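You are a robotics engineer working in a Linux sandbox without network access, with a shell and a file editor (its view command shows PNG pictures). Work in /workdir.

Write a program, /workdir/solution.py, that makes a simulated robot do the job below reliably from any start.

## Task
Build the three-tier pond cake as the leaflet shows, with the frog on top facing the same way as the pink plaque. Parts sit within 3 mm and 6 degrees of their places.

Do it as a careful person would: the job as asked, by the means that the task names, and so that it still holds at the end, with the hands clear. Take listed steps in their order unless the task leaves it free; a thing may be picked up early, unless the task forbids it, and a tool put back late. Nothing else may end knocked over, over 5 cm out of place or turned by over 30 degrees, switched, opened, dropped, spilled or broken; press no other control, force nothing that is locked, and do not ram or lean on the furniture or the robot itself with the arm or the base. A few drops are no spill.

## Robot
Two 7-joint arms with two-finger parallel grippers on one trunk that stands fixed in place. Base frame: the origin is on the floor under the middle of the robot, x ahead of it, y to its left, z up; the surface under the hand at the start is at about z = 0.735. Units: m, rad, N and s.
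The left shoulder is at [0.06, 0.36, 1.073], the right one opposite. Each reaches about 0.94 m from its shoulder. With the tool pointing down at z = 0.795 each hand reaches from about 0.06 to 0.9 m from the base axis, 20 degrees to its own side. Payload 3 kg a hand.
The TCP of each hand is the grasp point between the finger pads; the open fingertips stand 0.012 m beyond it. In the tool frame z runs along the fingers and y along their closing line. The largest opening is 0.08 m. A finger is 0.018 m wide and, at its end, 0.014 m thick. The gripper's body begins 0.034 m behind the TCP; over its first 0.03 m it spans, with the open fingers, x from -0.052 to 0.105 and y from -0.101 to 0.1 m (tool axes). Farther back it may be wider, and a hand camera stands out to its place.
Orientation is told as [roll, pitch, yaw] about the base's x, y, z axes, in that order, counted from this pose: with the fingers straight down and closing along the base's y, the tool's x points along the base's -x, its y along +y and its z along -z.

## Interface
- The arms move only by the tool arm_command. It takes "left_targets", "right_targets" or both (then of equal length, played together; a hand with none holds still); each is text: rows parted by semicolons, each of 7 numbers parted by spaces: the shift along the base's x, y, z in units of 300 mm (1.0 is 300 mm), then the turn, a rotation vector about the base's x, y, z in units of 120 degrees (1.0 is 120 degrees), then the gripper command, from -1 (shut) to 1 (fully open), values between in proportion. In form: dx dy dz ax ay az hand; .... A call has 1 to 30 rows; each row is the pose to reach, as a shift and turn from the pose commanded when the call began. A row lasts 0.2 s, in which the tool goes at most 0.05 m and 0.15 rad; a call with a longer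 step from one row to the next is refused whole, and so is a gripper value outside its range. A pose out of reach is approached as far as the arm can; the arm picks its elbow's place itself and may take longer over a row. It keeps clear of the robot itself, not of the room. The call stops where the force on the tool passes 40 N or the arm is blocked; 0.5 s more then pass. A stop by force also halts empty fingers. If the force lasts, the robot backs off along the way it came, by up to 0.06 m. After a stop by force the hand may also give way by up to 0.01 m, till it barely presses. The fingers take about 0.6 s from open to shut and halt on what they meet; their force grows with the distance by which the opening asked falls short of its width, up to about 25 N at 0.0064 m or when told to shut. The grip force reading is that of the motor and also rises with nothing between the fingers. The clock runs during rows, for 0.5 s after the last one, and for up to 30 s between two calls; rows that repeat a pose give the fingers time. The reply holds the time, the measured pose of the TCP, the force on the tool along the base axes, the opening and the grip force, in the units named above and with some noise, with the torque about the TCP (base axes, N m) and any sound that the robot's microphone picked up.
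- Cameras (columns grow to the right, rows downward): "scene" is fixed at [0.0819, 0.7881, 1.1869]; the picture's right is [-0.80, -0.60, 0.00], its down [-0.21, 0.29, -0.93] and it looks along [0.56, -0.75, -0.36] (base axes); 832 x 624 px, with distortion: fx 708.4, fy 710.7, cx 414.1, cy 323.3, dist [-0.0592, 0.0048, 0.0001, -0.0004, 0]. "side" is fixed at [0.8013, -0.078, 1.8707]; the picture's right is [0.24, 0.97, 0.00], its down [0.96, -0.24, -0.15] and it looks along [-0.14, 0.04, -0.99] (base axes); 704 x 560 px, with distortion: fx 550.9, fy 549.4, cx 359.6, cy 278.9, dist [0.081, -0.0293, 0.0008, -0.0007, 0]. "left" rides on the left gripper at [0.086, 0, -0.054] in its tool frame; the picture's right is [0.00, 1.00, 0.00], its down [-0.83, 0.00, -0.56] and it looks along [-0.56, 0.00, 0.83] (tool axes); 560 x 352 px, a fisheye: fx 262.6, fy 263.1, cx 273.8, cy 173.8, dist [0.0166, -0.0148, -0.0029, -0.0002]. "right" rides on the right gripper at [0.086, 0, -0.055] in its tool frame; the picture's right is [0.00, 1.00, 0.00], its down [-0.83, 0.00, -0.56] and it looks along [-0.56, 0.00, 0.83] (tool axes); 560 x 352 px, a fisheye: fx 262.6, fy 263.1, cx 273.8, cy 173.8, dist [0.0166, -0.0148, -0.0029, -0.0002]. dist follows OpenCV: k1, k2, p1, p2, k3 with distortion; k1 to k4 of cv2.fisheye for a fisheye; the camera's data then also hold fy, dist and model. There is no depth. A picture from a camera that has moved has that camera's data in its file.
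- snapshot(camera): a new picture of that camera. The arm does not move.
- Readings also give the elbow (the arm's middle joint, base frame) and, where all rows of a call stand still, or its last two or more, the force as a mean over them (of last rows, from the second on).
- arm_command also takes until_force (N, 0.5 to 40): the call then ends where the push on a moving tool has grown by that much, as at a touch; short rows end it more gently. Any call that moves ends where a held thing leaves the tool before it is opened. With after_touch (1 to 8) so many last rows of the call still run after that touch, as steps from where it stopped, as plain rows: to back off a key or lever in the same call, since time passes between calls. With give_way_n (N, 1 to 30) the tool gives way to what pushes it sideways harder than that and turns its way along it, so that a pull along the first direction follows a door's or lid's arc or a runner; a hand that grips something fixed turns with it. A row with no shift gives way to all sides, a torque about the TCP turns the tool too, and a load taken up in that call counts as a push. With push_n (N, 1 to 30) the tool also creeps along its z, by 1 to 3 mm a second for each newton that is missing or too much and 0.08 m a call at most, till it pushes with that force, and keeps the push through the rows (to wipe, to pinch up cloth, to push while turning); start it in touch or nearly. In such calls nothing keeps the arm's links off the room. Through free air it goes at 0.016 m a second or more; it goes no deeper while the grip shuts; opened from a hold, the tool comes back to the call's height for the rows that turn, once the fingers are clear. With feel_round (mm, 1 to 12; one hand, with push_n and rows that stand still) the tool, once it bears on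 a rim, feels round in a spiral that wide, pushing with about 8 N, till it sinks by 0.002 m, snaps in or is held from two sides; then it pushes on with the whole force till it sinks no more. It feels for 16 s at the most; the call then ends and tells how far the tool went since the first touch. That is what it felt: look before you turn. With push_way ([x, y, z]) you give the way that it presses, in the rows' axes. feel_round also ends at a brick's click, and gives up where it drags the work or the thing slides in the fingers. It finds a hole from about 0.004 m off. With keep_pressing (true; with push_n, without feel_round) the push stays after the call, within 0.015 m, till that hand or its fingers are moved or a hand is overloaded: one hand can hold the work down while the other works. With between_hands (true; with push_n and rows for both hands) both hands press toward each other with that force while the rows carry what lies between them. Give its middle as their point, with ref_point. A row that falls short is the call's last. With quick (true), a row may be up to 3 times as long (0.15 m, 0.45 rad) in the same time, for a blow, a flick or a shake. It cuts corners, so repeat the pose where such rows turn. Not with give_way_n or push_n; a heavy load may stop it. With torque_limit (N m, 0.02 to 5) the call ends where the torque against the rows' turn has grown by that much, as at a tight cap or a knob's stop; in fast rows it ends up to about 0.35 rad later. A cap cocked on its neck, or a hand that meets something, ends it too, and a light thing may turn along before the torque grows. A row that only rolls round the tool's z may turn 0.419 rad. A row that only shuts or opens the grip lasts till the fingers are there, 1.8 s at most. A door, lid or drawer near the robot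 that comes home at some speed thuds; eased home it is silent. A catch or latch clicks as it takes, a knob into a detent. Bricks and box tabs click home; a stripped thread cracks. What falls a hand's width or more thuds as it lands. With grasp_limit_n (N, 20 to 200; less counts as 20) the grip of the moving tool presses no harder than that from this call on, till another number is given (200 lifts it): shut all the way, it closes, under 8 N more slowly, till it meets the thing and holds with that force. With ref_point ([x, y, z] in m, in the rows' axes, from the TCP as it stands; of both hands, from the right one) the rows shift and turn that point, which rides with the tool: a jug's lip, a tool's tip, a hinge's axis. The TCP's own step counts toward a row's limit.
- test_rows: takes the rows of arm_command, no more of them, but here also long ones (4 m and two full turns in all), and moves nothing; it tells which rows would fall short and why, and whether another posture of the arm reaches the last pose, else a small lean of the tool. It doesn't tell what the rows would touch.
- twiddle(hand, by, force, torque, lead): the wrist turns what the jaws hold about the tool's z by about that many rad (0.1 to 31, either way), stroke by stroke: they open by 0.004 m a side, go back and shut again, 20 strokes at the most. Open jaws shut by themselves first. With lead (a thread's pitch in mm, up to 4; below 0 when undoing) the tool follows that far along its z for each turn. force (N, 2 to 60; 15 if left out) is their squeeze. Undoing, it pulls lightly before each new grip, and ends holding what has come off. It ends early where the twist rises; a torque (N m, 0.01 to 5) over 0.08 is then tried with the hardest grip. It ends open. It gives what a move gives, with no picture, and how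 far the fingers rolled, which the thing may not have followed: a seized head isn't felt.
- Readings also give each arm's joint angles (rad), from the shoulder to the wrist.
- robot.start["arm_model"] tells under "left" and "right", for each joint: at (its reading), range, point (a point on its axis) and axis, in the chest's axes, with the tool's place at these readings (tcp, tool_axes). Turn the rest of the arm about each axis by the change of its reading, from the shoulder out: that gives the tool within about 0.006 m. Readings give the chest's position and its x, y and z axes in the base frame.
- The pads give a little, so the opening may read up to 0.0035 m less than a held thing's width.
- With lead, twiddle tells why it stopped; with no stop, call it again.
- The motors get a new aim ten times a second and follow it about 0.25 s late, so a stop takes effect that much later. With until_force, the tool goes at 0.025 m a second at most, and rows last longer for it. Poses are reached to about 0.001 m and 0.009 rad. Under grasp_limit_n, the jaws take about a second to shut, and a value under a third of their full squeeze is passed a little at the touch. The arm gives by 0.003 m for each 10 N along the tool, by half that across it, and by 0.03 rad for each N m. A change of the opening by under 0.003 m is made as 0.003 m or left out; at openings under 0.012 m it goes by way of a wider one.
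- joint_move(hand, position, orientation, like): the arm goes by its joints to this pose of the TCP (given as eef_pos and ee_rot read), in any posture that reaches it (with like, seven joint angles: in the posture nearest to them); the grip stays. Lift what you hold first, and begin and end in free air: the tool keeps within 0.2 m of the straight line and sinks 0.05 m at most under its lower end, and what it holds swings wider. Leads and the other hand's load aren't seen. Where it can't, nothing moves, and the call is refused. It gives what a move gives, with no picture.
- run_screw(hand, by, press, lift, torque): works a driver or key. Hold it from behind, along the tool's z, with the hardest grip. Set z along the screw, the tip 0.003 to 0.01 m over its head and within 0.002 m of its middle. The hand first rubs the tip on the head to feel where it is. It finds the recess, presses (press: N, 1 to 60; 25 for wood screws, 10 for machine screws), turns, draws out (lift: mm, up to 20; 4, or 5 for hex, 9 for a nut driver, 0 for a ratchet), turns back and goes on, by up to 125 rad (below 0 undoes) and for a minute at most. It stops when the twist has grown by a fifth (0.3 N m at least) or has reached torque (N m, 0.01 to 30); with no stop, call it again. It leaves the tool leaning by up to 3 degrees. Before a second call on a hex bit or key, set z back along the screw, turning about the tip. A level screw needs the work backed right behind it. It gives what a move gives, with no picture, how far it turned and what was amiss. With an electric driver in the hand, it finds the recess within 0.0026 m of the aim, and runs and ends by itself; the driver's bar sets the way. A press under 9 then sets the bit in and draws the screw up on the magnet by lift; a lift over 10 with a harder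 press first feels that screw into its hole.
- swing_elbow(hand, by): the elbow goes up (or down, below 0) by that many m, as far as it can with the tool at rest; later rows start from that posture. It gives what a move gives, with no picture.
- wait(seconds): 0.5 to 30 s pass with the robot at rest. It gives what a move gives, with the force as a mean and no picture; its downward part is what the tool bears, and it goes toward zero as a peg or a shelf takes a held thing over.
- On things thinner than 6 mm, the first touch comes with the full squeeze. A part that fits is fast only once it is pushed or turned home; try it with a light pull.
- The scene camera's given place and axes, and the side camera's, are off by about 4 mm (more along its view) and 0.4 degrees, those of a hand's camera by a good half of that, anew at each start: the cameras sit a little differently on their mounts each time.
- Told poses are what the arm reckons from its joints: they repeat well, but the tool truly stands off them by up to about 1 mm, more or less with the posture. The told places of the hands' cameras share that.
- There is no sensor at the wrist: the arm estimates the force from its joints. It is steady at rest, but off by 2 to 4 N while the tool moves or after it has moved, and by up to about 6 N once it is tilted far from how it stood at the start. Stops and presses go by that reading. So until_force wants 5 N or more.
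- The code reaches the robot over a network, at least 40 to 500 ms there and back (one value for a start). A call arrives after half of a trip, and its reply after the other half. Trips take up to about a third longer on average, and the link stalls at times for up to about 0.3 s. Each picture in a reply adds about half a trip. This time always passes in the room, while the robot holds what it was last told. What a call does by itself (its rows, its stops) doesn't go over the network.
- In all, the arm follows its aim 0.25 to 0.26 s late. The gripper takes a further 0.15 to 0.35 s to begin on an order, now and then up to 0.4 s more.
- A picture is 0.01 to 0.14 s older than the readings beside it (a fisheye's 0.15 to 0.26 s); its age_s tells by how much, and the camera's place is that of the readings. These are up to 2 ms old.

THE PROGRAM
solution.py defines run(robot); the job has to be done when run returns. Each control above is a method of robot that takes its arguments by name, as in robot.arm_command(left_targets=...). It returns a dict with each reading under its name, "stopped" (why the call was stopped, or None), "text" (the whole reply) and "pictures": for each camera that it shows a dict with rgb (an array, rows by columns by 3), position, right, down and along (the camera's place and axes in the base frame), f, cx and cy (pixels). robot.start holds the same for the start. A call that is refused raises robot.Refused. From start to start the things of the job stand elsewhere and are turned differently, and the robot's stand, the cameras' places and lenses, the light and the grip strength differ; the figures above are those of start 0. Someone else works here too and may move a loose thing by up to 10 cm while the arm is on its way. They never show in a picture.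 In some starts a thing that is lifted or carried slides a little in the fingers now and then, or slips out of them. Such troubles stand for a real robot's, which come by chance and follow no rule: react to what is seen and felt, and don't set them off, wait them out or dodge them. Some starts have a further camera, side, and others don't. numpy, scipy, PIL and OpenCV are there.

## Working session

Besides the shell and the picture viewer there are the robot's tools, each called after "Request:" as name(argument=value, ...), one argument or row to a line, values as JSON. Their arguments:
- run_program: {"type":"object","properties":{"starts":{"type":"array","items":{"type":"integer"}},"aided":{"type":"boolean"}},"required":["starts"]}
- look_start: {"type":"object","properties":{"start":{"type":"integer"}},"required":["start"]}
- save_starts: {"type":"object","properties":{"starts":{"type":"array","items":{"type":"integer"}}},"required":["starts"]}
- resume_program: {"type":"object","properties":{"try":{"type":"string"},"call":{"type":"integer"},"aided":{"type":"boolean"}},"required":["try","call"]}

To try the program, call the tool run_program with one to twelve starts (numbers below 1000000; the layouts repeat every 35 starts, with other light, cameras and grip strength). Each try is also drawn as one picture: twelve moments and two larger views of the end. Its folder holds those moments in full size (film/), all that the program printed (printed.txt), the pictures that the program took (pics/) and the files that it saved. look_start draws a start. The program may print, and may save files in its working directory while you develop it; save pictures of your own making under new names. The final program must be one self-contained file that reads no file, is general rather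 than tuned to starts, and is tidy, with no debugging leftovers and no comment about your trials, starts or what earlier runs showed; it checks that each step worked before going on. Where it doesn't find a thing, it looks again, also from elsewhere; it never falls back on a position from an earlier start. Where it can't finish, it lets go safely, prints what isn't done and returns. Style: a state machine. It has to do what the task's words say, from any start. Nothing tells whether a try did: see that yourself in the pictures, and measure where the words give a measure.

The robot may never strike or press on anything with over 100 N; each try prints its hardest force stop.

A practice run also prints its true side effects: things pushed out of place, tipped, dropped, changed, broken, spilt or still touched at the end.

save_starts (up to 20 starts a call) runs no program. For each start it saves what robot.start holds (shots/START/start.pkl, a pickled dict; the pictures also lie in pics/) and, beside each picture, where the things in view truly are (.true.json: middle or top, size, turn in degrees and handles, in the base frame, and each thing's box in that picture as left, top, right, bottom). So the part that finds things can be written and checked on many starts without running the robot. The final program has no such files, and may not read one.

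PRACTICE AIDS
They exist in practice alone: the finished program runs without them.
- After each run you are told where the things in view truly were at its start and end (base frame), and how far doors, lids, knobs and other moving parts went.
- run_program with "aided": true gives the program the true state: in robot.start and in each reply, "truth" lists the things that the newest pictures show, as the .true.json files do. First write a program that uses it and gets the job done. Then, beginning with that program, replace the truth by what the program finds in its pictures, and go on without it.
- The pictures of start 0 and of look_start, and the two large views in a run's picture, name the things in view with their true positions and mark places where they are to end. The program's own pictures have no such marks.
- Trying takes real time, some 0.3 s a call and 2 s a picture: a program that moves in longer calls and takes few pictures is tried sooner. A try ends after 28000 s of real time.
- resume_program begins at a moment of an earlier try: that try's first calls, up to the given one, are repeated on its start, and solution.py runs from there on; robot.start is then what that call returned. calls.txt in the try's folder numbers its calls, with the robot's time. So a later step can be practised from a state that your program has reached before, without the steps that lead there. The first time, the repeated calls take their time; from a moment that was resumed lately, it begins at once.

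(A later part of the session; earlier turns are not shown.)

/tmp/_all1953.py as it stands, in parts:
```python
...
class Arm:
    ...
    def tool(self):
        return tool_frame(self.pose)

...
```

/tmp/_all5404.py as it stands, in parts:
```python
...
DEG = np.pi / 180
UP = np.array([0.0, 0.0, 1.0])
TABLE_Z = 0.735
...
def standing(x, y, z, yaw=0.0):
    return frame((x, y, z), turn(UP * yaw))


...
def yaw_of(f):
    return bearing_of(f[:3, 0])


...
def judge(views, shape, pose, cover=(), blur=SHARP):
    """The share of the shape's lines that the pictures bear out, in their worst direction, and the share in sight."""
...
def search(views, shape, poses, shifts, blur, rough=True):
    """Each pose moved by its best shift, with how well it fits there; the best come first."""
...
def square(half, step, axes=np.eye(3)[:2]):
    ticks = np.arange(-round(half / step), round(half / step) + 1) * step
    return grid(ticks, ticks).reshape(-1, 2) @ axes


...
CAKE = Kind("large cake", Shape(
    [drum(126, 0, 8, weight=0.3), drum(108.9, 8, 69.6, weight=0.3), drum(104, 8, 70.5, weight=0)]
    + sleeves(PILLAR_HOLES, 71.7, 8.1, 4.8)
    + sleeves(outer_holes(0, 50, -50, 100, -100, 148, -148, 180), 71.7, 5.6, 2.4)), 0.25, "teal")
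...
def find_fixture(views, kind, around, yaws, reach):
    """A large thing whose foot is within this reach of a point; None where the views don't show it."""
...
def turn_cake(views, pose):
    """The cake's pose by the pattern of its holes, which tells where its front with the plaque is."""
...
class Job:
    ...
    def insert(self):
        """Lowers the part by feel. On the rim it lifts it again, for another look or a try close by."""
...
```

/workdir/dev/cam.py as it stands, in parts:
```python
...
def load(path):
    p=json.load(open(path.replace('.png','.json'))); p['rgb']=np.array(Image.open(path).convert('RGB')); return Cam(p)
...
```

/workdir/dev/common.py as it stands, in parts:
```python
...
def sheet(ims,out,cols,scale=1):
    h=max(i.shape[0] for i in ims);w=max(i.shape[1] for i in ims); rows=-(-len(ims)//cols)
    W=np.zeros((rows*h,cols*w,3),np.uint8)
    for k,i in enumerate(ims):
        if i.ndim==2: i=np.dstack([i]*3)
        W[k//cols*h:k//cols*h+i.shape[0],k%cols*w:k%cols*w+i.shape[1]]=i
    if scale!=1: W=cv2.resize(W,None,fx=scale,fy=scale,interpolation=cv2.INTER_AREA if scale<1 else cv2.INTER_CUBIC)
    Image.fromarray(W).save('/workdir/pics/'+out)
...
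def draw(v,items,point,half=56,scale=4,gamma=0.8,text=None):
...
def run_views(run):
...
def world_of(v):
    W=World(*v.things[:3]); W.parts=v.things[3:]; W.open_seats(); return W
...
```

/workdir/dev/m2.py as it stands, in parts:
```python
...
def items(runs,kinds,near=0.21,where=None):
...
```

```bash
cd /workdir && cat src/c_shape.py src/d_fit.py; cat dev/trace.py dev/t_plan.py dev/layouts.py dev/build.sh
```

```text
# ---------------------------------------------------------------- shapes

# A solid is the unit ball, cylinder or cube under a linear map. Its sizes are given in millimetres.
Solid = namedtuple("Solid", "form map weight")
ROUND = {"egg": (1, 1, 1), "drum": (1, 1, 0), "disc": (1, 1, 0), "block": (0, 0, 0)}
Outline = namedtuple("Outline", "points tangents weights")


def solid(form, middle, half, axes=np.eye(3), weight=1.0):
    return Solid(form, frame(np.multiply(middle, MM), axes * np.multiply(half, MM)), weight)


def drum(radius, low, high, at=(0, 0), weight=1.0):
    return solid("drum", (*at, (low + high) / 2), (radius, radius, (high - low) / 2), weight=weight)


def block(x, y, z, weight=1.0):
    """A block from its ranges along the axes."""
    return solid("block", np.mean([x, y, z], 1), np.ptp([x, y, z], axis=1) / 2, weight=weight)


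def disc(radius, height, at=(0, 0), weight=1.0):
    """A round mark on a level face."""
    return solid("disc", (*at, height), (radius, radius, 0.01), weight=weight)


def ring_of(count, radius, first=0.0):
    return radius * heading(first + np.arange(count) * 2 * np.pi / count)[:, :2]


def circle(count):
    angles = np.arange(count) * 2 * np.pi / count
    return heading(angles), heading(angles + np.pi / 2) * 2 * np.pi / count


def stroke(middle, direction, count):
    steps = (np.arange(count) + 0.5) * 2 / count - 1
    return middle + steps[:, None] * direction, np.tile(direction * 2 / count, (count, 1))


class Shape:
    """A union of solids, and the lines that it shows in a picture."""

    def __init__(self, solids):
        self.solids = solids
        self.maps = np.array([s.map for s in solids])
        self.half = np.linalg.norm(self.maps[:, :3, :3], axis=1)
        self.unmaps = np.linalg.inv(self.maps)
        self.round = np.array([ROUND[s.form] for s in solids])[:, None]
        self.core = np.array([1 - 0.2 * MM / half if s.form != "disc" else np.full(3, 1e-3)
                              for s, half in zip(solids, self.half)])[:, None]
        self.rough_outlines = {}

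    def hides(self, eye, points):
        """Which of the points lie behind the shape or in it, seen from the eye."""
        start = apply(self.unmaps, eye[None]) / self.core
        way = apply(self.unmaps, points) / self.core - start + 1e-9
        a, b, c = (dot(u * self.round, v) for u, v in ((way, way), (start, way), (start, start)))
        a = a + 1e-9
        square = b * b - a * (c - 1)
        root = np.sqrt(np.maximum(square, 0))
        enter = np.maximum((-b - root) / a, ((-np.sign(way) - start) / way).max(-1))
        leave = np.minimum((-b + root) / a, ((np.sign(way) - start) / way).min(-1))
        return ((square > 0) & (enter < np.minimum(leave, 1)) & (leave > 0)).any(0)

    @staticmethod
    def _lines(form, half, eye):
        """Points and tangents on the lines of a unit solid."""
        def count(size):
            return int(np.clip(size / (2.5 * MM), 2, 14 + size / (12 * MM)))

        points, tangents = circle(3 * count(half[0] + half[1]) + 4)
        if form == "egg":
            basis = np.linalg.svd(eye[None])[2][1:] * np.sqrt(max(1 - 1 / (eye @ eye), 0))
            return [(eye / (eye @ eye) + points[:, :2] @ basis, tangents[:, :2] @ basis)]
        if form == "disc":
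            return [(points, tangents)]
        if form == "block":
            axes = np.eye(3)
            return [stroke(u * axes[k - 1] + v * axes[k - 2], axes[k], count(2 * half[k]))
                    for k in range(3) for u in (-1, 1) for v in (-1, 1)]
        toward, spread = np.arctan2(eye[1], eye[0]), np.arccos(1 / max(np.hypot(eye[0], eye[1]), 1))
        return ([(points + end * UP, tangents) for end in (-1, 1)]
                + [stroke(heading(toward + side * spread), UP, count(2 * half[2])) for side in (-1, 1) if spread])

    def outline(self, eye):
        """The lines that an eye at this place in the shape's frame sees."""
        parts = [(apply(s.map, points), tangents @ s.map[:3, :3].T, np.full(len(points), s.weight))
                 for s, half, there in zip(self.solids, self.half, apply(self.unmaps, eye[None])[:, 0]) if s.weight
                 for points, tangents in self._lines(s.form, half, there)]
        points, tangents, weights = (np.concatenate(column) for column in zip(*parts))
        seen = ~self.hides(eye, points)
        return Outline(points[seen], tangents[seen], weights[seen])

    def rough_outline(self, eye):
        """The outline for an eye in about that direction."""
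        key = tuple(np.round(unit(eye) * 5).astype(int))
        if key not in self.rough_outlines:
            self.rough_outlines[key] = self.outline(unit(np.array(key, float)) * 0.25)
        return self.rough_outlines[key]

    def surface(self, spacing):
        """Points that cover the surface."""
        points = []
        for s, half in zip(self.solids, self.half):
            ticks = [np.linspace(-1, 1, int(2 * size / spacing) + 2 + is_round)
                     for size, is_round in zip(half, ROUND[s.form])]
            faces = [grid(*ticks[:k], [-1.0, 1.0], *ticks[k + 1:]).reshape(-1, 3) for k in range(3)]
            cube, is_round = np.unique(np.concatenate(faces), axis=0), np.array(ROUND[s.form], bool)
            if is_round.any():
                cube[:, is_round] = unit(cube[:, is_round]) * abs(cube[:, is_round]).max(1, keepdims=True)
            points.append(apply(s.map, cube))
        return np.concatenate(points)

    @cached_property
    def skin(self):
        return self.surface(2 * MM)

    @cached_property
    def hull(self):
        """Fewer points on the surface."""
        points = self.surface(6 * MM)
        return points[np.unique(np.round(points / (5 * MM)), axis=0, return_index=True)[1]]

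    @cached_property
    def ball(self):
        """The middle and the radius of a ball round the shape."""
        middle = (self.hull.min(0) + self.hull.max(0)) / 2
        return middle, np.linalg.norm(self.hull - middle, axis=1).max() + 3 * MM


# ---------------------------------------------------------------- fitting shapes to pictures

def slide(direction, spread):
    """A freedom of a fit: a shift of about this spread."""
    freedom = np.zeros((4, 4))
    freedom[:3, 3] = np.multiply(direction, spread)
    return freedom


def pivot(axis, point, spread):
    """A freedom of a fit: a turn of about this spread."""
    freedom = np.zeros((4, 4))
    freedom[:3, :3] = np.cross(np.eye(3), np.multiply(axis, spread))
    freedom[:3, 3] = -freedom[:3, :3] @ point
    return freedom


def slides(spreads, axes=np.eye(3)):
    return [slide(axis, spread) for axis, spread in zip(axes.T, spreads)]


def pivots(spreads, point, axes=np.eye(3)):
    return [pivot(axis, point, spread) for axis, spread in zip(axes.T, spreads)]


def motion(freedoms, amounts):
    return expm(np.tensordot(amounts, freedoms, 1))


class Trace:
    """The lines of a shape at a pose as they lie in one view. From close by, all margins in pixels are wider."""

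    def __init__(self, view, shape, pose, cover=(), rough=False):
        eye = (view.eye - pose[:3, 3]) @ pose[:3, :3]
        outline = shape.rough_outline(eye) if rough else shape.outline(eye)
        self.view, self.points = view, apply(pose, outline.points)
        self.pixels = view.project(self.points)
        self.zoom = np.clip(round(0.33 / np.linalg.norm(eye - shape.ball[0])) / 2, 1, 3)
        tangents = (view.project(self.points + 0.1 * outline.tangents @ pose[:3, :3].T) - self.pixels) * 10
        self.normals = unit(tangents[:, ::-1] * (1, -1))
        self.whole = np.linalg.norm(tangents, axis=1) * outline.weights
        self.lengths = self.whole * (view.sample(view.valid, self.pixels) > 0.9)
        for other in cover:
            self.lengths = self.lengths * ~other.hides(view.eye, self.points)
        self.doubled = np.c_[self.normals[:, 0] ** 2 - self.normals[:, 1] ** 2, 2 * self.normals.prod(1)]

    def moves(self, shifts):
        """The pixels by which each point moves with each of these shifts of the shape."""
        rates = (self.view.project(self.points + np.eye(3)[:, None] * MM) - self.pixels) / MM
        return (shifts.astype(np.float32) @ rates.reshape(3, -1).astype(np.float32)).reshape(len(shifts), -1, 2)

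    def agreement(self, blur, shifts=np.zeros((1, 3))):
        """The length of line that the picture bears out, for each of these shifts."""
        found = self.view.sample(self.view.grain(blur * self.zoom), self.pixels.astype(np.float32) + self.moves(shifts))
        return found.reshape(len(shifts), -1) @ (self.doubled * self.lengths[:, None]).ravel().astype(np.float32)

    def misses(self, reach):
        """How far across each line the picture's nearest edge lies, and how much that counts."""
        reach = reach * self.zoom
        steps = np.arange(-2.5 * reach - 0.5, 2.5 * reach + 1, 0.5)
        across = self.pixels[:, None] + steps[:, None] * self.normals[:, None]
        strength = np.sqrt(np.maximum(dot(self.view.sample(self.view.tensor, across)[..., :2], self.doubled[:, None]), 0))
        before, here, after = strength[:, :-2], strength[:, 1:-1], strength[:, 2:]
        miss = steps[1:-1] + 0.25 * (before - after) / np.minimum(before + after - 2 * here, -1e-9)
        trust = ((here >= before) & (here > after)) * here ** 2 / (here ** 2 + 1) * np.exp(-0.5 * (miss / reach) ** 2)
        best = np.arange(len(trust)), trust.argmax(1)
        return np.clip(miss[best], steps[0], steps[-1]), trust[best] * self.lengths / (3 * self.zoom ** 2)

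    def rates(self, freedoms):
        """How many pixels each line moves across itself with each freedom."""
        moved = self.view.project(self.points + 0.01 * apply(np.array(freedoms), self.points))
        return dot(moved - self.pixels, self.normals).T * 100


def solve(rows, amounts):
    """The next amounts of a fit's freedoms, from (rates, misses, weights) of its traces."""
    rates, misses, weights = (np.concatenate(column) for column in zip(*rows))
    normal = rates.T @ (rates * weights[:, None]) + np.eye(len(amounts))
    return amounts + np.linalg.solve(normal, rates.T @ (weights * misses) - amounts)


def refine(views, shape, pose, freedoms, cover=(), reaches=(2.5, 2, 1.5, 1.2, 1)):
    """The pose near the given one at which the shape's lines lie best on the pictures' edges."""
    amounts = np.zeros(len(freedoms))
    for reach in reaches:
        traces = [Trace(view, shape, motion(freedoms, amounts) @ pose, cover) for view in views]
        amounts = solve([(t.rates(freedoms), *t.misses(reach)) for t in traces], amounts)
    return motion(freedoms, amounts) @ pose


Match = namedtuple("Match", "pose quality shown")


def judge(views, shape, pose, cover=(), blur=SHARP):
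    """The share of the shape's lines that the pictures bear out, in their worst direction, and the share in sight."""
    traces = [Trace(view, shape, pose, cover) for view in views]
    borne = np.concatenate([dot(t.view.sample(t.view.grain(blur * t.zoom), t.pixels), t.doubled) for t in traces])
    directions = heading(np.arange(8) * np.pi / 8)[:, :2]
    weights = np.concatenate([t.lengths[:, None] * (t.normals @ directions.T) ** 2 for t in traces])
    return Match(pose, (borne @ weights / (weights.sum(0) + 1)).min(),
                 max(t.lengths.sum() / (t.whole.sum() + 1e-6) for t in traces))


def search(views, shape, poses, shifts, blur, rough=True):
    """Each pose moved by its best shift, with how well it fits there; the best come first."""
    found = []
    for pose in poses:
        traces = [Trace(view, shape, pose, rough=rough) for view in views]
        total = sum(t.agreement(blur, shifts) for t in traces) / (sum(t.lengths.sum() for t in traces) + 1e-6)
        found.append((total.max(), shifted(pose, shifts[total.argmax()])))
    return sorted(found, key=lambda item: -item[0])


def square(half, step, axes=np.eye(3)[:2]):
    ticks = np.arange(-round(half / step), round(half / step) + 1) * step
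    return grid(ticks, ticks).reshape(-1, 2) @ axes


def calibrate(views, shape, pose):
    """Finds how each hand's camera sits on its mount, with the pose of a shape that both cameras see."""
    loose = slides([0.005] * 2) + [pivot(UP, pose[:3, 3], 2 * DEG)]
    play = slides([0.002, 0.002, 0.003]) + pivots([0.3 * DEG] * 3, np.zeros(3))
    amounts, nearby, told = np.zeros(15), square(0.01, 0.001), [view.pose for view in views]
    for reach in (None, None, 2, 1.5, 1.2, 1, 0):
        mounts = {hand: motion(play, amounts[first:first + 6]) for hand, first in zip(HANDS, (3, 9))}
        found, rows = motion(loose, amounts[:3]) @ pose, []
        for view, camera in zip(views, told):
            view.pose = camera @ mounts[view.hand]
            trace = Trace(view, shape, found)
            rates = np.zeros((len(trace.points), 15))
            columns = np.r_[0:3, np.arange(6) + 3 + 6 * HANDS.index(view.hand)]
            rates[:, columns] = trace.rates(loose + [-view.pose @ f @ np.linalg.inv(view.pose) for f in play])
            if reach:
                rows.append((rates, *trace.misses(reach)))
            else:
                best = trace.agreement(1.2, nearby).argmax()
                rows.append((rates, dot(trace.moves(nearby[[best]])[0], trace.normals), trace.lengths / 30))
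        amounts = solve(rows, amounts)
    return found, mounts


# ---- development only: prints what the states measure
_T0 = [0]
_now = lambda job: next((l[2]["t"] for l in reversed(job.robot.log) if "t" in l[2]), 0)
import time as _tm


def _fmt(pose):
    return f"{np.round(pose[:3, 3] * 1000, 1).tolist()} ax {np.round(pose[:3, 2], 2).tolist()} yaw {yaw_of(pose) / DEG:.0f}"


def _wrap_state(name):
    inner = getattr(Job, name)

    def state(self):
        self.robot.tag = (name, self.move and self.move.part.kind.name)
        extra = ""
        if name == "approach":
            m = self.move
            extra = (f"{m.part.kind.name} {m.hand} cost {m.cost:.1f} {_fmt(m.part.pose)} tilt {np.degrees(np.arcsin(-m.pick[2, 0])):.0f}"
                     f"/{np.degrees(np.arcsin(-m.place[2, 0])):.0f} -> {m.seat and np.round(m.seat.place[:2, 3] * 1000).tolist()}")
        print(f"[{len(self.robot.log) - 1} t{_now(self):.0f} cpu{_tm.process_time():.0f}] {name} {extra}")
        try:
            return inner(self)
        finally:
            if name == "insert" and self.grip is not None:
                print(f"    left {((self.arm.tool @ self.grip)[2, 3] - self.world.seat_pose(self.move.seat)[2, 3]) * 1000:.1f} pecks {self.pecks}")
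            if name == "grasp":
                print(f"    opening {self.arm.opening * 1000:.1f}")
            if name in ("survey", "calibrate") and self.world:
                import pickle
                pickle.dump(([(t.kind.name, t.pose) for t in self.world.things()], {h: a.camera for h, a in self.arms.items()}), open(f"world_{len(self.robot.log)}.pkl", "wb"))
    state.__name__ = name
    setattr(Job, name, state)


for _n in "orient calibrate survey plan approach grasp carry align insert put_down release verify recover unload inspect finish".split():
    _wrap_state(_n)
_CALL = [None]


def _spy(owner, name, text):
    inner = getattr(owner, name) if owner else globals()[name]

    def spy(*a, **k):
        before = text(None, *a, **k)
        r = inner(*a, **k)
        print("   ", name, text((r, before), *a, **k))
        return r
    setattr(owner, name, spy) if owner else globals().__setitem__(name, spy)


def _d(a, b, kind):
    A, B = Thing(kind, a), Thing(kind, b)
    return f"d {np.round((A.middle - B.middle) * 1000, 1).tolist()} foot {np.round((a - b)[:3, 3] * 1000, 1).tolist()} lean {np.degrees(np.arccos(np.clip(a[:3, 2] @ b[:3, 2], -1, 1))):.1f} spin {yaw_of(np.linalg.inv(b) @ a) / DEG:.0f}"


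_spy(World, "confirm", lambda r, w, v, part, reach: r and f"{part.kind.name} q {r[0].quality:.2f} shown {r[0].shown:.2f} {_d(r[0].pose, part.pose, part.kind)}")
_spy(World, "identify", lambda r, w, v, kind, spot, but=(): r and f"{kind.name} at {np.round(spot * 1000).tolist()} from {np.linalg.norm(v.eye - spot) * 1000:.0f} v{v.number} q {r[0].quality:.2f} " + (_fmt(r[0].pose) if r[0].pose is not None else ""))
_spy(World, "refit", lambda r, w, v, c: c.pose if r is None else f"{c.kind.name} {r[0]} {_d(c.pose, r[1], c.kind)} q %.2f shown %.2f" % judge([v], c.kind.shape, c.pose, w.things(but=[c]))[1:])
_spy(None, "find_in_hand", lambda r, v, part, firm, cover: r and f"q {r[0].quality:.2f} shown {r[0].shown:.2f} {_d(r[0].pose, part.pose, part.kind)}")
_spy(None, "find_fixture", lambda r, views, kind, *a: r and f"{kind.name} " + (f"{_fmt(r[0].pose)} q {judge(views, kind.shape, r[0].pose, blur=2.0).quality:.2f}" if r[0] else "None"))
_spy(None, "calibrate", lambda r, views, *a: r and f"{_fmt(r[0][0])} q {[round(float(judge([v], CAKE.shape, r[0][0]).quality), 2) for v in views]}")
_look = Arm.look


def _numbered_look(self):
    view = _look(self)
    view.number = len(self.robot.log) - 1
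    job = _JOB[0]
    self.robot.log[-1][2]["state"] = dict(camera=self.camera, things=job.world and [(t.kind.name, t.pose.copy()) for t in job.world.things()],
                                          grip=job.grip, firm=job.firm, seat=job.move and job.move.seat and job.world.seat_pose(job.move.seat),
                                          part=job.move and job.world and job.move.part in job.world.things() and job.world.things().index(job.move.part))
    return view


Arm.look = _numbered_look
_JOB = [None]
_init = Job.__init__


def _job_init(self, robot):
    _JOB[0] = self
    _init(self, robot)


Job.__init__ = _job_init
from layouts import *
cv2.setNumThreads(1)
class FakeArm:
    def __init__(s,h): s.hand=h; s.tool=PARKED[h]
    at=Arm.at
def tilt(t): return np.degrees(np.arcsin(-t[2,0]))
def scatter(W,kind,rng,lying):
    ter=W.terrain()
    while True:
        p=W.racks.pose[:3,3]+[rng.uniform(-0.2,0.12),rng.uniform(-0.22,0.3),0]
        if ter.top(p,0.035)<TABLE_Z+0.001 and np.hypot(*p[:2])<0.92:
            ways=list(resting_poses(kind,p)); w=ways[int(lying)]
            W.parts.append(Thing(kind,w[rng.integers(len(w))])); return
def sim(s,flip,verbose=False):
    W=true_world(s,flip); rng=np.random.default_rng(s+100*flip)
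    for k in (PINK_LILY,WHITE_LILY):
        if W.missing(k): scatter(W,k,rng,rng.random()<0.4)
    arms={h:FakeArm(h) for h in HANDS}; notes=[]; t0=time.time(); tr=0; worst=0
    for n in range(40):
        open_=[x for x in W.seats if not x.part]
        if not open_: break
        seats=[x for x in open_ if x.step==open_[0].step]
        m=Planner(W,arms).rescue()
        if m: notes.append('RESCUE step %d'%seats[0].step)
        m=m or Planner(W,arms).next_move(seats)
        if not m:
            notes.append(f'NOPLAN step {seats[0].step} '+str([(np.round((p.middle-W.cake.pose[:3,3])[:2]*1000),round(p.pose[2,2]),np.round(p.pose[:2,2],1)) for k in {x.kind for x in seats} for p in W.loose(k)])+str([np.round(x.place[:2,3]*1000) for x in seats])); pickle.dump(([(t.kind.name,t.pose) for t in W.things()],[(x.part and W.parts.index(x.part)) for x in W.seats]),open(f'/tmp/stuck{s}.pkl','wb')); break
        part=m.part; grip=np.linalg.inv(m.pick)@part.pose; arm=arms[m.hand]; o=arms[OTHER[m.hand]]
        t1=time.time()
        try:
            if not o.at(PARKED[o.hand],0.01,0.1): Space(o.hand,W.terrain()).route(o.tool,PARKED[o.hand],0.05,np.zeros((0,3))); o.tool=PARKED[o.hand]
            _,a=Space(m.hand,W.terrain()).route(arm.tool,shifted(m.pick,UP*HOVER),m.opening,np.zeros((0,3)))
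            _,b=Space(m.hand,W.terrain(but=[part])).route(m.pick,shifted(m.place,UP*HOVER),m.opening,apply(grip,part.kind.shape.hull))
            if len(a)>2 or len(b)>2: notes.append(f'via{len(a)}{len(b)}')
        except Trouble as e: notes.append(f'NOROUTE {part.kind.name}')
        tr+=time.time()-t1
        arm.tool=shifted(m.place,UP*HOVER)
        line=f'{part.kind.name} ax{part.pose[2,2]:.0f} {m.hand[0]} t{tilt(m.pick):.0f}/{tilt(m.place):.0f} c{m.cost:.1f}'+(' TABLE' if not m.seat else '' if m.seat.step else ' RACK')
        if verbose: print(line,np.round(part.middle*1000),np.round(m.place[:3,3]*1000))
        if not m.seat or m.cost>2.5 or not part.upright: notes.append(line)
        part.pose=m.place@grip
        if m.seat: m.seat.part=part
        else: part.pose=at_rest(part).pose; part.set_downs+=1
    print(s,flip,f'{n} moves {time.time()-t0:.0f}s (routes {tr:.0f})','; '.join(notes)[:int(os.environ.get('N',420))],flush=True)
def main():
    a=sys.argv[1:]
    for s in [int(x) for x in a[1:]]: sim(s,int(a[0]),len(a)==2)
def stuck(s):
    T,S=pickle.load(open(f'/tmp/stuck{s}.pkl','rb')); K={k.name:k for k in PARTS+(CAKE,RACKS,LEAFLET)}
    T=[Thing(K[n],p) for n,p in T]; W=World(*T[:3]); W.parts=T[3:]
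    for x,i in zip(W.seats,S): x.part=None if i is None else W.parts[i]
    o=[x for x in W.seats if not x.part]; seats=[x for x in o if x.step==o[0].step]
    return W,seats,[p for k in {x.kind for x in seats} for p in W.loose(k)]
def why(W,part,hands=HANDS):
    for h in hands:
        sp=Space(h,W.terrain(but=[part]),part); out={}
        def rate(tools,opening,watched=None):
            a,f=angles_for(h,tools); arm=sp._arm_clear(a)
            fi=sp.others.under(apply(tools,fingers(opening)),0.002,0.0012); cu=sp.terrain.under(apply(tools,CUFF),0.014,0.008); pa=sp.terrain.under(apply(tools,PALM),0.006,0.003)
            r,f2=angles_for(h,shifted(tools,UP*0.12)); f2&=abs(r-a).max(1)<0.9
            ch=np.select([~f,~fi,~pa,~cu,~arm,~f2],list('-FPCAU'),'o')
            out.setdefault(round(tilt(tools[0])),[]).append(''.join(ch)); return np.full(len(tools),np.inf)
        sp.rate=rate; list(picks(sp,part,SKEWS))
        out=[f'{t:4d} '+('' if part.lying else ' ').join(o) for t,o in out.items()]
        if any(set(o[5:])-set('- ') for o in out): print(h); print('\n'.join(out))
def picture(W,part):
    ter=W.terrain(); h=ter.spread[0]; im=cv2.applyColorMap(np.clip((h-TABLE_Z)*1800,0,255).astype(np.uint8),cv2.COLORMAP_JET)[...,::-1].copy()
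    c=((part.middle[:2]-MAP_CORNER)/CELL).astype(int); cv2.circle(im,(int(c[1]),int(c[0])),16,(255,255,255),1)
    return im[50:500,50:700][::-1,::-1]
if __name__=='__main__': main()
from common import *
from cam import truth as load_truth
NAME={'cake pillar':PILLAR,'lily pad':LILY_PAD,'middle cake tier':MIDDLE_TIER,'pink sugar lily':PINK_LILY,'small cake tier':SMALL_TIER,'sugar frog':FROG,'white sugar lily':WHITE_LILY,'yellow sugar lily':YELLOW_LILY}
def true_thing(t,flip=False):
    kind=NAME[t['name']]; h=t['size'][2]
    R=euler('ZY',(t['yaw']+90+180*flip)*DEG,t['tilt']*DEG) if t['tilt']>5 else euler('Z',(t['yaw']-90)*DEG)
    return Thing(kind,frame(np.array(t['centre'])-R[:,2]*h/2,R))
def guessed_world(s,flip=False):
    T=load_truth(s); c=[t for t in T if 'large' in t['name']][0]
    cake=Thing(CAKE,standing(*c['centre'][:2],TABLE_Z,(c['yaw']-90)*DEG))
    r,l=pickle.load(open(f'/tmp/fix{s}.pkl','rb'))
    W=World(cake,Thing(RACKS,r),Thing(LEAFLET,l))
    W.parts=[true_thing(t,flip) for t in T if t['name'] in NAME]
    W.parts+=[Thing(BULRUSH,r@standing(0.064,y,0.006)) for y in(-0.096,-0.032,0.032)]
    return W
def seen_world(s):
    """the first complete survey of this layout in the newest run that has one"""
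    for d in sorted(glob.glob('/workdir/runs/*_start*'),reverse=True):
        if int(d.split('start')[1])%35!=s: continue
        for f in sorted(glob.glob(d+'/world_*.pkl'),key=lambda f:int(f.split('_')[-1][:-4])):
            T=[Thing(KINDS[n],p) for n,p in pickle.load(open(f,'rb'))[0]]
            if len(T)==23:
                W=World(*T[:3]); W.parts=T[3:]
                if '016_' in d:
                    P=[p for p in W.parts if p.kind is PILLAR]
                    if s==14: P[2].pose=standing(0.453,-0.071,TABLE_Z)
                    if s==16: P[3].pose=standing(0.519,0.163,TABLE_Z); W.parts[-1].pose=standing(0.609,-0.541,TABLE_Z)
                    if s==26: W.parts[2].pose=standing(*W.parts[2].pose[:2,3],TABLE_Z)
                return W
def true_world(s,flip=False): return seen_world(s) or guessed_world(s,flip)
#!/bin/bash
# usage: build.sh [extra files]; writes solution.py = src + extras + recorder
cd /workdir; cat src/*.py "$@" dev/recorder.py > solution.py; python -m py_compile solution.py && wc -l solution.py
```

```bash
cd /workdir && ls runs/016_start27 runs | tr '\n' ' '; echo; cat dev/recorder.py; cat dev/common.py | head -50; grep -n "cake\b" runs/016_start27/printed.txt | head -12
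```

```text
runs: 003_start0 004_start0 005_start0 006_start0 007_start2 008_start2 009_start2 009_start26 010_start0 011_start12 011_start14 011_start2 011_start26 011_start33 011_start9 012_start0 013_start0 014_start0 014_start1 015_start0 016_start12 016_start13 016_start14 016_start15 016_start16 016_start2 016_start22 016_start26 016_start27 016_start5 016_start6 016_start7  runs/016_start27: calls.txt film film.png log.pkl pics printed.txt solution.py world_28.pkl world_75.pkl 


# ---- development only: records every call
import pickle as _pickle, time as _time


class _Recorder:
    def __init__(self, robot):
        self._robot, self.Refused, self.start = robot, robot.Refused, robot.start
        self.log = [("start", {}, self._light(robot.start), None)]
        self.tag = None
        self.t0 = _time.time()

    @staticmethod
    def _light(reply):
        r = dict(reply)
        r["pictures"] = {c: {k: v for k, v in p.items() if k != "rgb"} for c, p in (reply.get("pictures") or {}).items()}
        return r

    def __getattr__(self, name):
        def call(**kw):
            t = _time.time()
            try:
                reply = getattr(self._robot, name)(**kw)
            except self.Refused as e:
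                self.log.append((name, kw, {"refused": str(e)}, self.tag))
                raise
            light = self._light(reply)
            light["wall"] = (t - self.t0, _time.time() - t)
            self.log.append((name, kw, light, self.tag))
            return reply
        return call


_run = run


def run(robot):
    rec = _Recorder(robot)
    try:
        _run(rec)
    finally:
        _pickle.dump(rec.log, open("log.pkl", "wb"))
        print("calls", len(rec.log), "wall", round(_time.time() - rec.t0), "in calls", round(sum(l[2].get("wall", (0, 0))[1] for l in rec.log)))
import sys, glob, json, pickle, time
sys.path.insert(0,'/workdir/dev')
from PIL import Image
def _src(names):
    return ''.join(open(f).read() for f in sorted(glob.glob('/workdir/src/*.py')) if f.split('/')[-1][0] in names)
import os
_f='/tmp/_all%d.py'%os.getpid(); open(_f,'w').write(_src('abcdefghijk'))
exec(compile(open(_f).read(),_f,'exec'))
from cam import start as load_start, truth as load_truth
def tool_of(r,h): return frame(r[h+'_eef_pos'],Rotation.from_euler('xyz',r[h+'_ee_rot']).as_matrix()@np.diag([-1.,1,-1]))
from types import SimpleNamespace as NS
def fake_view(p,hand,tool,opening,camera):
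    v=View(p,NS(hand=hand,tool=tool,opening=opening,camera=camera)); v.told=v.pose; return v
def told_camera(st,h): return np.linalg.inv(tool_of(st,h))@told_pose(st['pictures'][h])
def start_views(s):
    st=load_start(s)
    return {c:fake_view(st['pictures'][c],c,tool_of(st,c),0.08,told_camera(st,c)) for c in HANDS}
def sheet(ims,out,cols,scale=1):
    h=max(i.shape[0] for i in ims);w=max(i.shape[1] for i in ims); rows=-(-len(ims)//cols)
    W=np.zeros((rows*h,cols*w,3),np.uint8)
    for k,i in enumerate(ims):
        if i.ndim==2: i=np.dstack([i]*3)
        W[k//cols*h:k//cols*h+i.shape[0],k%cols*w:k%cols*w+i.shape[1]]=i
    if scale!=1: W=cv2.resize(W,None,fx=scale,fy=scale,interpolation=cv2.INTER_AREA if scale<1 else cv2.INTER_CUBIC)
    Image.fromarray(W).save('/workdir/pics/'+out)
def load_run(run):
    """list of (tag, view, truth, hand) for the snapshots of a recorded run, and the log"""
    d=f'/workdir/runs/{run}'; L=pickle.load(open(d+'/log.pkl','rb'))
    files=[f for f in sorted(glob.glob(d+'/pics/*.png'),key=lambda f:int(f.split('/')[-1].split('_')[0]) if f.split('/')[-1][0].isdigit() else -1) if f.split('/')[-1][0].isdigit() and not f.split('/')[-1].startswith('000')]
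    out=[]; last=L[0][2]; k=0
    for i,(n,kw,r,tag) in enumerate(L):
        if 'left_eef_pos' in r: last=r
        if n=='snapshot':
            c=kw['camera']; f=files[k]; k+=1; assert f.endswith(c+'.png'),(f,c)
            p=dict(r['pictures'][c]); p['rgb']=np.array(Image.open(f).convert('RGB'))
            if c not in HANDS: continue
            v=fake_view(p,c,tool_of(last,c),last[c+'_opening'],told_camera(L[0][2],c))
            v.picture=p; v.call=i; v.file=f; v.hand=c; v.tag=tag; v.truth=r.get('truth',[])
            out.append(v)
    return out,L
def crop(v,point,half=60,scale=4,im=None):
    u=v.project(np.array(point,float)); im=v.rgb if im is None else im
    M=np.array([[scale,0,scale*(half-u[0])],[0,scale,scale*(half-u[1])]],float)
    return cv2.warpAffine(im,M,(2*half*scale,2*half*scale),flags=cv2.INTER_CUBIC),M
def draw(v,items,point,half=56,scale=4,gamma=0.8,text=None):
    im,M=crop(v,point,half,scale); im=(255*(im/255)**gamma).astype(np.uint8)
    for it in items:
        t=Trace(v,it[0],it[1]); col=it[2] if len(it)>2 else (255,0,0)
        for u,n,l in zip(t.pixels,t.normals,t.lengths):
            if l<=0: continue
2:    find_fixture large cake [669.4, -83.8, 735.0] ax [0.0, 0.0, 1.0] yaw -179 q 0.65
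```

```bash
cd /workdir && export OPENBLAS_NUM_THREADS=1; head -c 1500 runs/016_start27/printed.txt; python - <<'E'
import sys; sys.path.insert(0,'dev')
from common import *
for s in (27,12,15):
    for t in load_truth(s):
        if 'large' in t['name'] or 'frog' in t['name']: print(s,t['name'],np.round(np.array(t['centre'])*1000),t['yaw'])
    for f in sorted(glob.glob(f'runs/016_start{s}/world_*.pkl')):
        print(f,[(n,np.round(p[:3,3]*1000).tolist(),round(yaw_of(p)/DEG)) for n,p in pickle.load(open(f,'rb'))[0] if n in('large cake','frog')])
E
grep -n "frog" runs/016_start12/printed.txt runs/016_start15/printed.txt | cut -c1-200 | tail -12
```

```text
[0 t0 cpu0] orient 
    find_fixture large cake [669.4, -83.8, 735.0] ax [0.0, 0.0, 1.0] yaw -179 q 0.65
    find_fixture racks [682.6, -367.4, 735.0] ax [0.0, 0.0, 1.0] yaw -0 q 0.50
    find_fixture leaflet [898.1, -304.7, 735.0] ax [0.0, 0.0, 1.0] yaw 3 q 1.07
[6 t7 cpu2] calibrate 
    calibrate [671.0, -78.6, 735.0] ax [0.0, 0.0, 1.0] yaw -179 q [1.3, 1.36, 1.43, 1.41, 1.3, 1.42]
[27 t45 cpu4] survey 
    identify middle tier at [505.0, -55.0, 735.0] from 283 v42 q 0.10 [502.6, -64.4, 735.0] ax [0.0, 0.0, 1.0] yaw 95
    identify middle tier at [533.0, -339.0, 735.0] from 308 v39 q 0.06 [553.5, -333.1, 735.0] ax [0.0, 0.0, 1.0] yaw 56
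    identify middle tier at [565.0, -259.0, 735.0] from 297 v39 q 0.02 [551.8, -295.3, 735.0] ax [0.0, 0.0, 1.0] yaw 74
    identify middle tier at [533.0, 145.0, 735.0] from 317 v52 q 0.09 [529.3, 165.8, 735.0] ax [0.0, 0.0, 1.0] yaw 29
    identify middle tier at [741.0, -15.0, 806.0] from 194 v45 q 0.02 [730.6, 25.3, 806.0] ax [0.0, 0.0, 1.0] yaw 114
    identify middle tier at [833.0, 245.0, 735.0] from 283 v49 q 0.13 [823.2, 250.4, 735.0] ax [0.0, 0.0, 1.0] yaw 80
    identify middle tier at [545.0, -407.0, 735.0] from 318 v39 q 0.07 [554.7, -398.4, 735.0] ax [0.0, 0.0, 1.0] yaw 57
    identify middle tier at [781.0, 261.0, 735.0] from 270 v49 q 0.17 [776.5, 263.2, 735.0] ax [0.0, 0.0, 1.0] yaw 54
    identify middle tier at [753.0, 49.0, 735.0] from 288 v45 q 0.08 [760.4, 91.5, 735.0] ax [0.0, 0.0, 1.0] yaw -0
    identify middle tier27 large show cake [671. -79. 771.] -89.0
27 sugar frog [ 494. -152.  754.] -80.0
runs/016_start27/world_28.pkl [('large cake', [671.0, -79.0, 735.0], -179)]
runs/016_start27/world_75.pkl [('large cake', [671.0, -79.0, 735.0], -179), ('frog', [496.0, -152.0, 735.0], -169)]
12 large show cake [585. -30. 771.] -90.0
12 sugar frog [ 419. -166.  754.] -5.0
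runs/016_start12/world_27.pkl [('large cake', [585.0, -30.0, 735.0], 180)]
runs/016_start12/world_77.pkl [('large cake', [585.0, -30.0, 735.0], 180), ('frog', [418.0, -166.0, 735.0], -96)]
15 large show cake [628. -40. 771.] -87.0
15 sugar frog [421. -15. 754.] -11.0
runs/016_start15/world_27.pkl [('large cake', [628.0, -40.0, 735.0], -177)]
runs/016_start15/world_70.pkl [('large cake', [628.0, -40.0, 735.0], -177), ('frog', [422.0, -14.0, 735.0], -102)]
runs/016_start12/printed.txt:59:PART frog [418.1, -165.6, 735.0] ax [0.0, 0.0, 1.0] yaw -96
runs/016_start12/printed.txt:80:    confirm frog q 0.01 shown 1.00 d [1.6, -0.9, 0.0] foot [1.6, -0.9, 0.0] lean 0.0 spin 38
runs/016_start12/printed.txt:81:    confirm frog q 0.02 shown 1.00 d [-6.3, -3.3, 0.0] foot [-6.3, -3.3, 0.0] lean 0.0 spin -40
runs/016_start12/printed.txt:82:    confirm frog q 0.02 shown 1.00 d [0.3, -0.2, 0.0] foot [0.3, -0.2, 0.0] lean 0.0 spin -14
runs/016_start12/printed.txt:83:    confirm frog q 0.01 shown 1.00 d [3.3, -4.3, 0.0] foot [3.3, -4.3, 0.0] lean 0.0 spin 120
runs/016_start15/printed.txt:28:    identify frog at [425.0, -7.0, 735.0] from 312 v42 q 0.43 [421.6, -14.0, 735.0] ax [0.0, 0.0, 1.0] yaw -101
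runs/016_start15/printed.txt:29:    identify frog at [422.0, -14.0, 735.0] from 316 v42 q 0.47 [421.7, -13.5, 735.0] ax [0.0, 0.0, 1.0] yaw -102
runs/016_start15/printed.txt:67:PART frog [421.7, -13.5, 735.0] ax [0.0, 0.0, 1.0] yaw -102
runs/016_start15/printed.txt:88:    confirm frog q 0.53 shown 1.00 d [-0.2, -1.3, 0.0] foot [-0.2, -1.3, 0.0] lean 0.0 spin 2
runs/016_start15/printed.txt:89:    confirm frog q 0.64 shown 1.00 d [0.0, -0.2, 0.0] foot [0.0, -0.2, 0.0] lean 0.0 spin -2
runs/016_start15/printed.txt:90:    confirm frog q 0.02 shown 1.00 d [-3.8, 7.4, -0.0] foot [-3.8, 7.4, -0.0] lean 0.0 spin 74
runs/016_start15/printed.txt:91:    confirm frog q 0.03 shown 1.00 d [-5.4, -4.4, 0.0] foot [-5.4, -4.4, 0.0] lean 0.0 spin 176
```

```bash
cd /workdir && export OPENBLAS_NUM_THREADS=1; grep -n "large cake\|PART\|confirm" runs/016_start27/printed.txt | cut -c1-130 | sed -n '2,400p' | grep "large" | head; python - <<'E'
import sys; sys.path.insert(0,'dev')
from common import *
L=pickle.load(open('runs/016_start27/log.pkl','rb'))
print(len(L), [k for k in L[-1][2].keys()])
V=run_views('016_start27')
V=V[0] if isinstance(V,tuple) else V
W=world_of('016_start27') if False else None
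pose=standing(0.671,-0.0786,TABLE_Z,-179*DEG)
for v in V[8:]:
    m=judge([v],CAKE.shape,pose,blur=1.5)
    if m.shown>0.3: print(getattr(v,'call',None),v.hand[0],np.round(v.tool[:3,3]*1000).astype(int).tolist(),'%.2f %.2f'%(m.quality,m.shown),end=' | ')
E
sed -n 50,80p dev/common.py
```

```text
117 ['stopped', 'text', 't', 'left_eef_pos', 'left_ee_rot', 'left_ft_force', 'left_torque', 'left_opening', 'left_finger_force', 'left_joint angles', 'left_elbow', 'right_eef_pos', 'right_ee_rot', 'right_ft_force', 'right_torque', 'right_opening', 'right_finger_force', 'right_joint angles', 'right_elbow', 'chest position', 'chest axes', 'pictures', 'wall']
            if l<=0: continue
            d=np.array([n[1],-n[0]])*min(l,2)*0.35
            a,b=[tuple(int(x) for x in np.round((M[:,:2]@q+M[:,2])*16)) for q in (u-d,u+d)]
            cv2.line(im,a,b,col,1,cv2.LINE_AA,4)
    if text: cv2.putText(im,str(text),(3,14),0,0.45,(255,255,0),1,cv2.LINE_AA)
    return im
KINDS={k.name:k for k in PARTS+(CAKE,RACKS,LEAFLET)}
def run_views(run):
    V,L=load_run(run); M=None
    if 'mount' in L[V[-1].call][2].get('state',{}):
        c=L[V[-1].call][2]['state']['things'][0][1]; M=calibrate([v for v in V if v.tag[0]=='calibrate'],CAKE.shape,c)[1]
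    for v in V:
        st=v.state=L[v.call][2].get('state')
        if st:
            v.pose=v.told@M[v.hand] if M else v.tool@st['camera']
            if st['things']:
                T=[Thing(KINDS[n],p.copy()) for n,p in st['things']]; v.things=T
                v.part=T[st['part']] if st['part'] not in (None,False) else None
                if v.part and st['grip'] is not None: v.part.pose=v.tool@st['grip']
    return {v.call:v for v in V},L
def world_of(v):
    W=World(*v.things[:3]); W.parts=v.things[3:]; W.open_seats(); return W
def calls(L,a,b):
    for i in range(a,b):
        n,kw,r,tag=L[i]
        if n=='snapshot': print(i,'snap',kw['camera'],tag); continue
        if 'refused' in r: print(i,n,kw,r); continue
        h=kw.get('hand') or ('left' if 'left_targets' in kw else 'right')
        rows=kw.get(h+'_targets','').split(';')
        print(i,n[:5],tag and tag[0],h[0],len(rows),{k:v for k,v in kw.items() if k in('until_force',)},f"t{r['t']:.1f}",np.round(np.array(r[h+'_eef_pos'])*1000,1),np.round(r[h+'_ee_rot'],3),'F',np.round(r[h+'_ft_force'],1),f"o{r[h+'_opening']*1000:.1f}",r.get('stopped') or '')Traceback (most recent call last):
  File "<stdin>", line 9, in <module>
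KeyError: slice(8, None, None)
```

```bash
cd /workdir && export OPENBLAS_NUM_THREADS=1; python - <<'E'
import sys; sys.path.insert(0,'dev')
from common import *
V,L=run_views('016_start27')
pose=standing(0.671,-0.0786,TABLE_Z,-179*DEG)
bad=[]
for c,v in list(V.items())[8:]:
    m=judge([v],CAKE.shape,pose,blur=1.5)
    if m.shown>0.3:
        print(c,v.hand[0],np.round(v.tool[:3,3]*1000).astype(int).tolist(),'%.2f %.2f'%(m.quality,m.shown),end=' | ')
        if m.quality<0.15: bad.append(v)
t=time.time()
c=find_fixture(bad[-3:],CAKE,pose[:3,3],np.arange(0,360,15)*DEG,0.1); print(c and (c.pose[:3,3],yaw_of(c.pose)/DEG),time.time()-t)
if c: p=turn_cake(bad[-2:],c.pose); print(p[:3,3],yaw_of(p)/DEG)
E
```

```text
30 r [590, -524, 952] 0.60 0.88 | 36 r [807, -236, 949] 0.82 0.68 | 39 r [591, -261, 952] 0.86 1.00 | 42 r [568, -2, 959] 1.01 1.00 | 52 l [564, 271, 971] 0.69 0.98 | 68 r [593, -343, 836] 0.61 0.42 | 71 r [614, -345, 837] 0.62 0.42 | 74 r [538, -47, 836] 0.03 0.64 | 78 l [788, 149, 913] 0.02 0.39 | 84 l [755, 128, 912] -0.02 0.94 | 90 l [535, -152, 816] 0.00 0.48 | 94 l [476, -118, 816] -0.01 0.34 | 101 l [514, -118, 816] -0.00 0.58 | (array([ 0.72319281, -0.08732418,  0.73499896]), np.float64(-78.05571702116477)) 13.85486626625061
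[ 0.72319281 -0.08632418  0.73499896] 88.0
```

```bash
cd /workdir && export OPENBLAS_NUM_THREADS=1; python - <<'E'
import sys; sys.path.insert(0,'dev')
from common import *
V,L=run_views('016_start27')
vs=[V[78],V[84],V[90],V[101]]
R=[]
for y in range(0,360,4):
    s,p=search(vs,CAKE.shape,[standing(0.723,-0.087,TABLE_Z,y*DEG)],square(0.006,0.002),1.5,rough=False)[0]
    R.append((round(float(s),2),y))
print(sorted(R)[::-1][:8])
y=max(R)[1]; p=standing(0.723,-0.087,TABLE_Z,y*DEG)
sheet([draw(v,[(CAKE.shape,p)],p[:3,3]+UP*0.07,half=150,scale=1) for v in (V[42],V[84],V[101])],'tmp.png',3)
E
```

```text
[(0.85, 184), (0.77, 96), (0.77, 4), (0.76, 92), (0.75, 188), (0.74, 84), (0.73, 88), (0.72, 8)]
```

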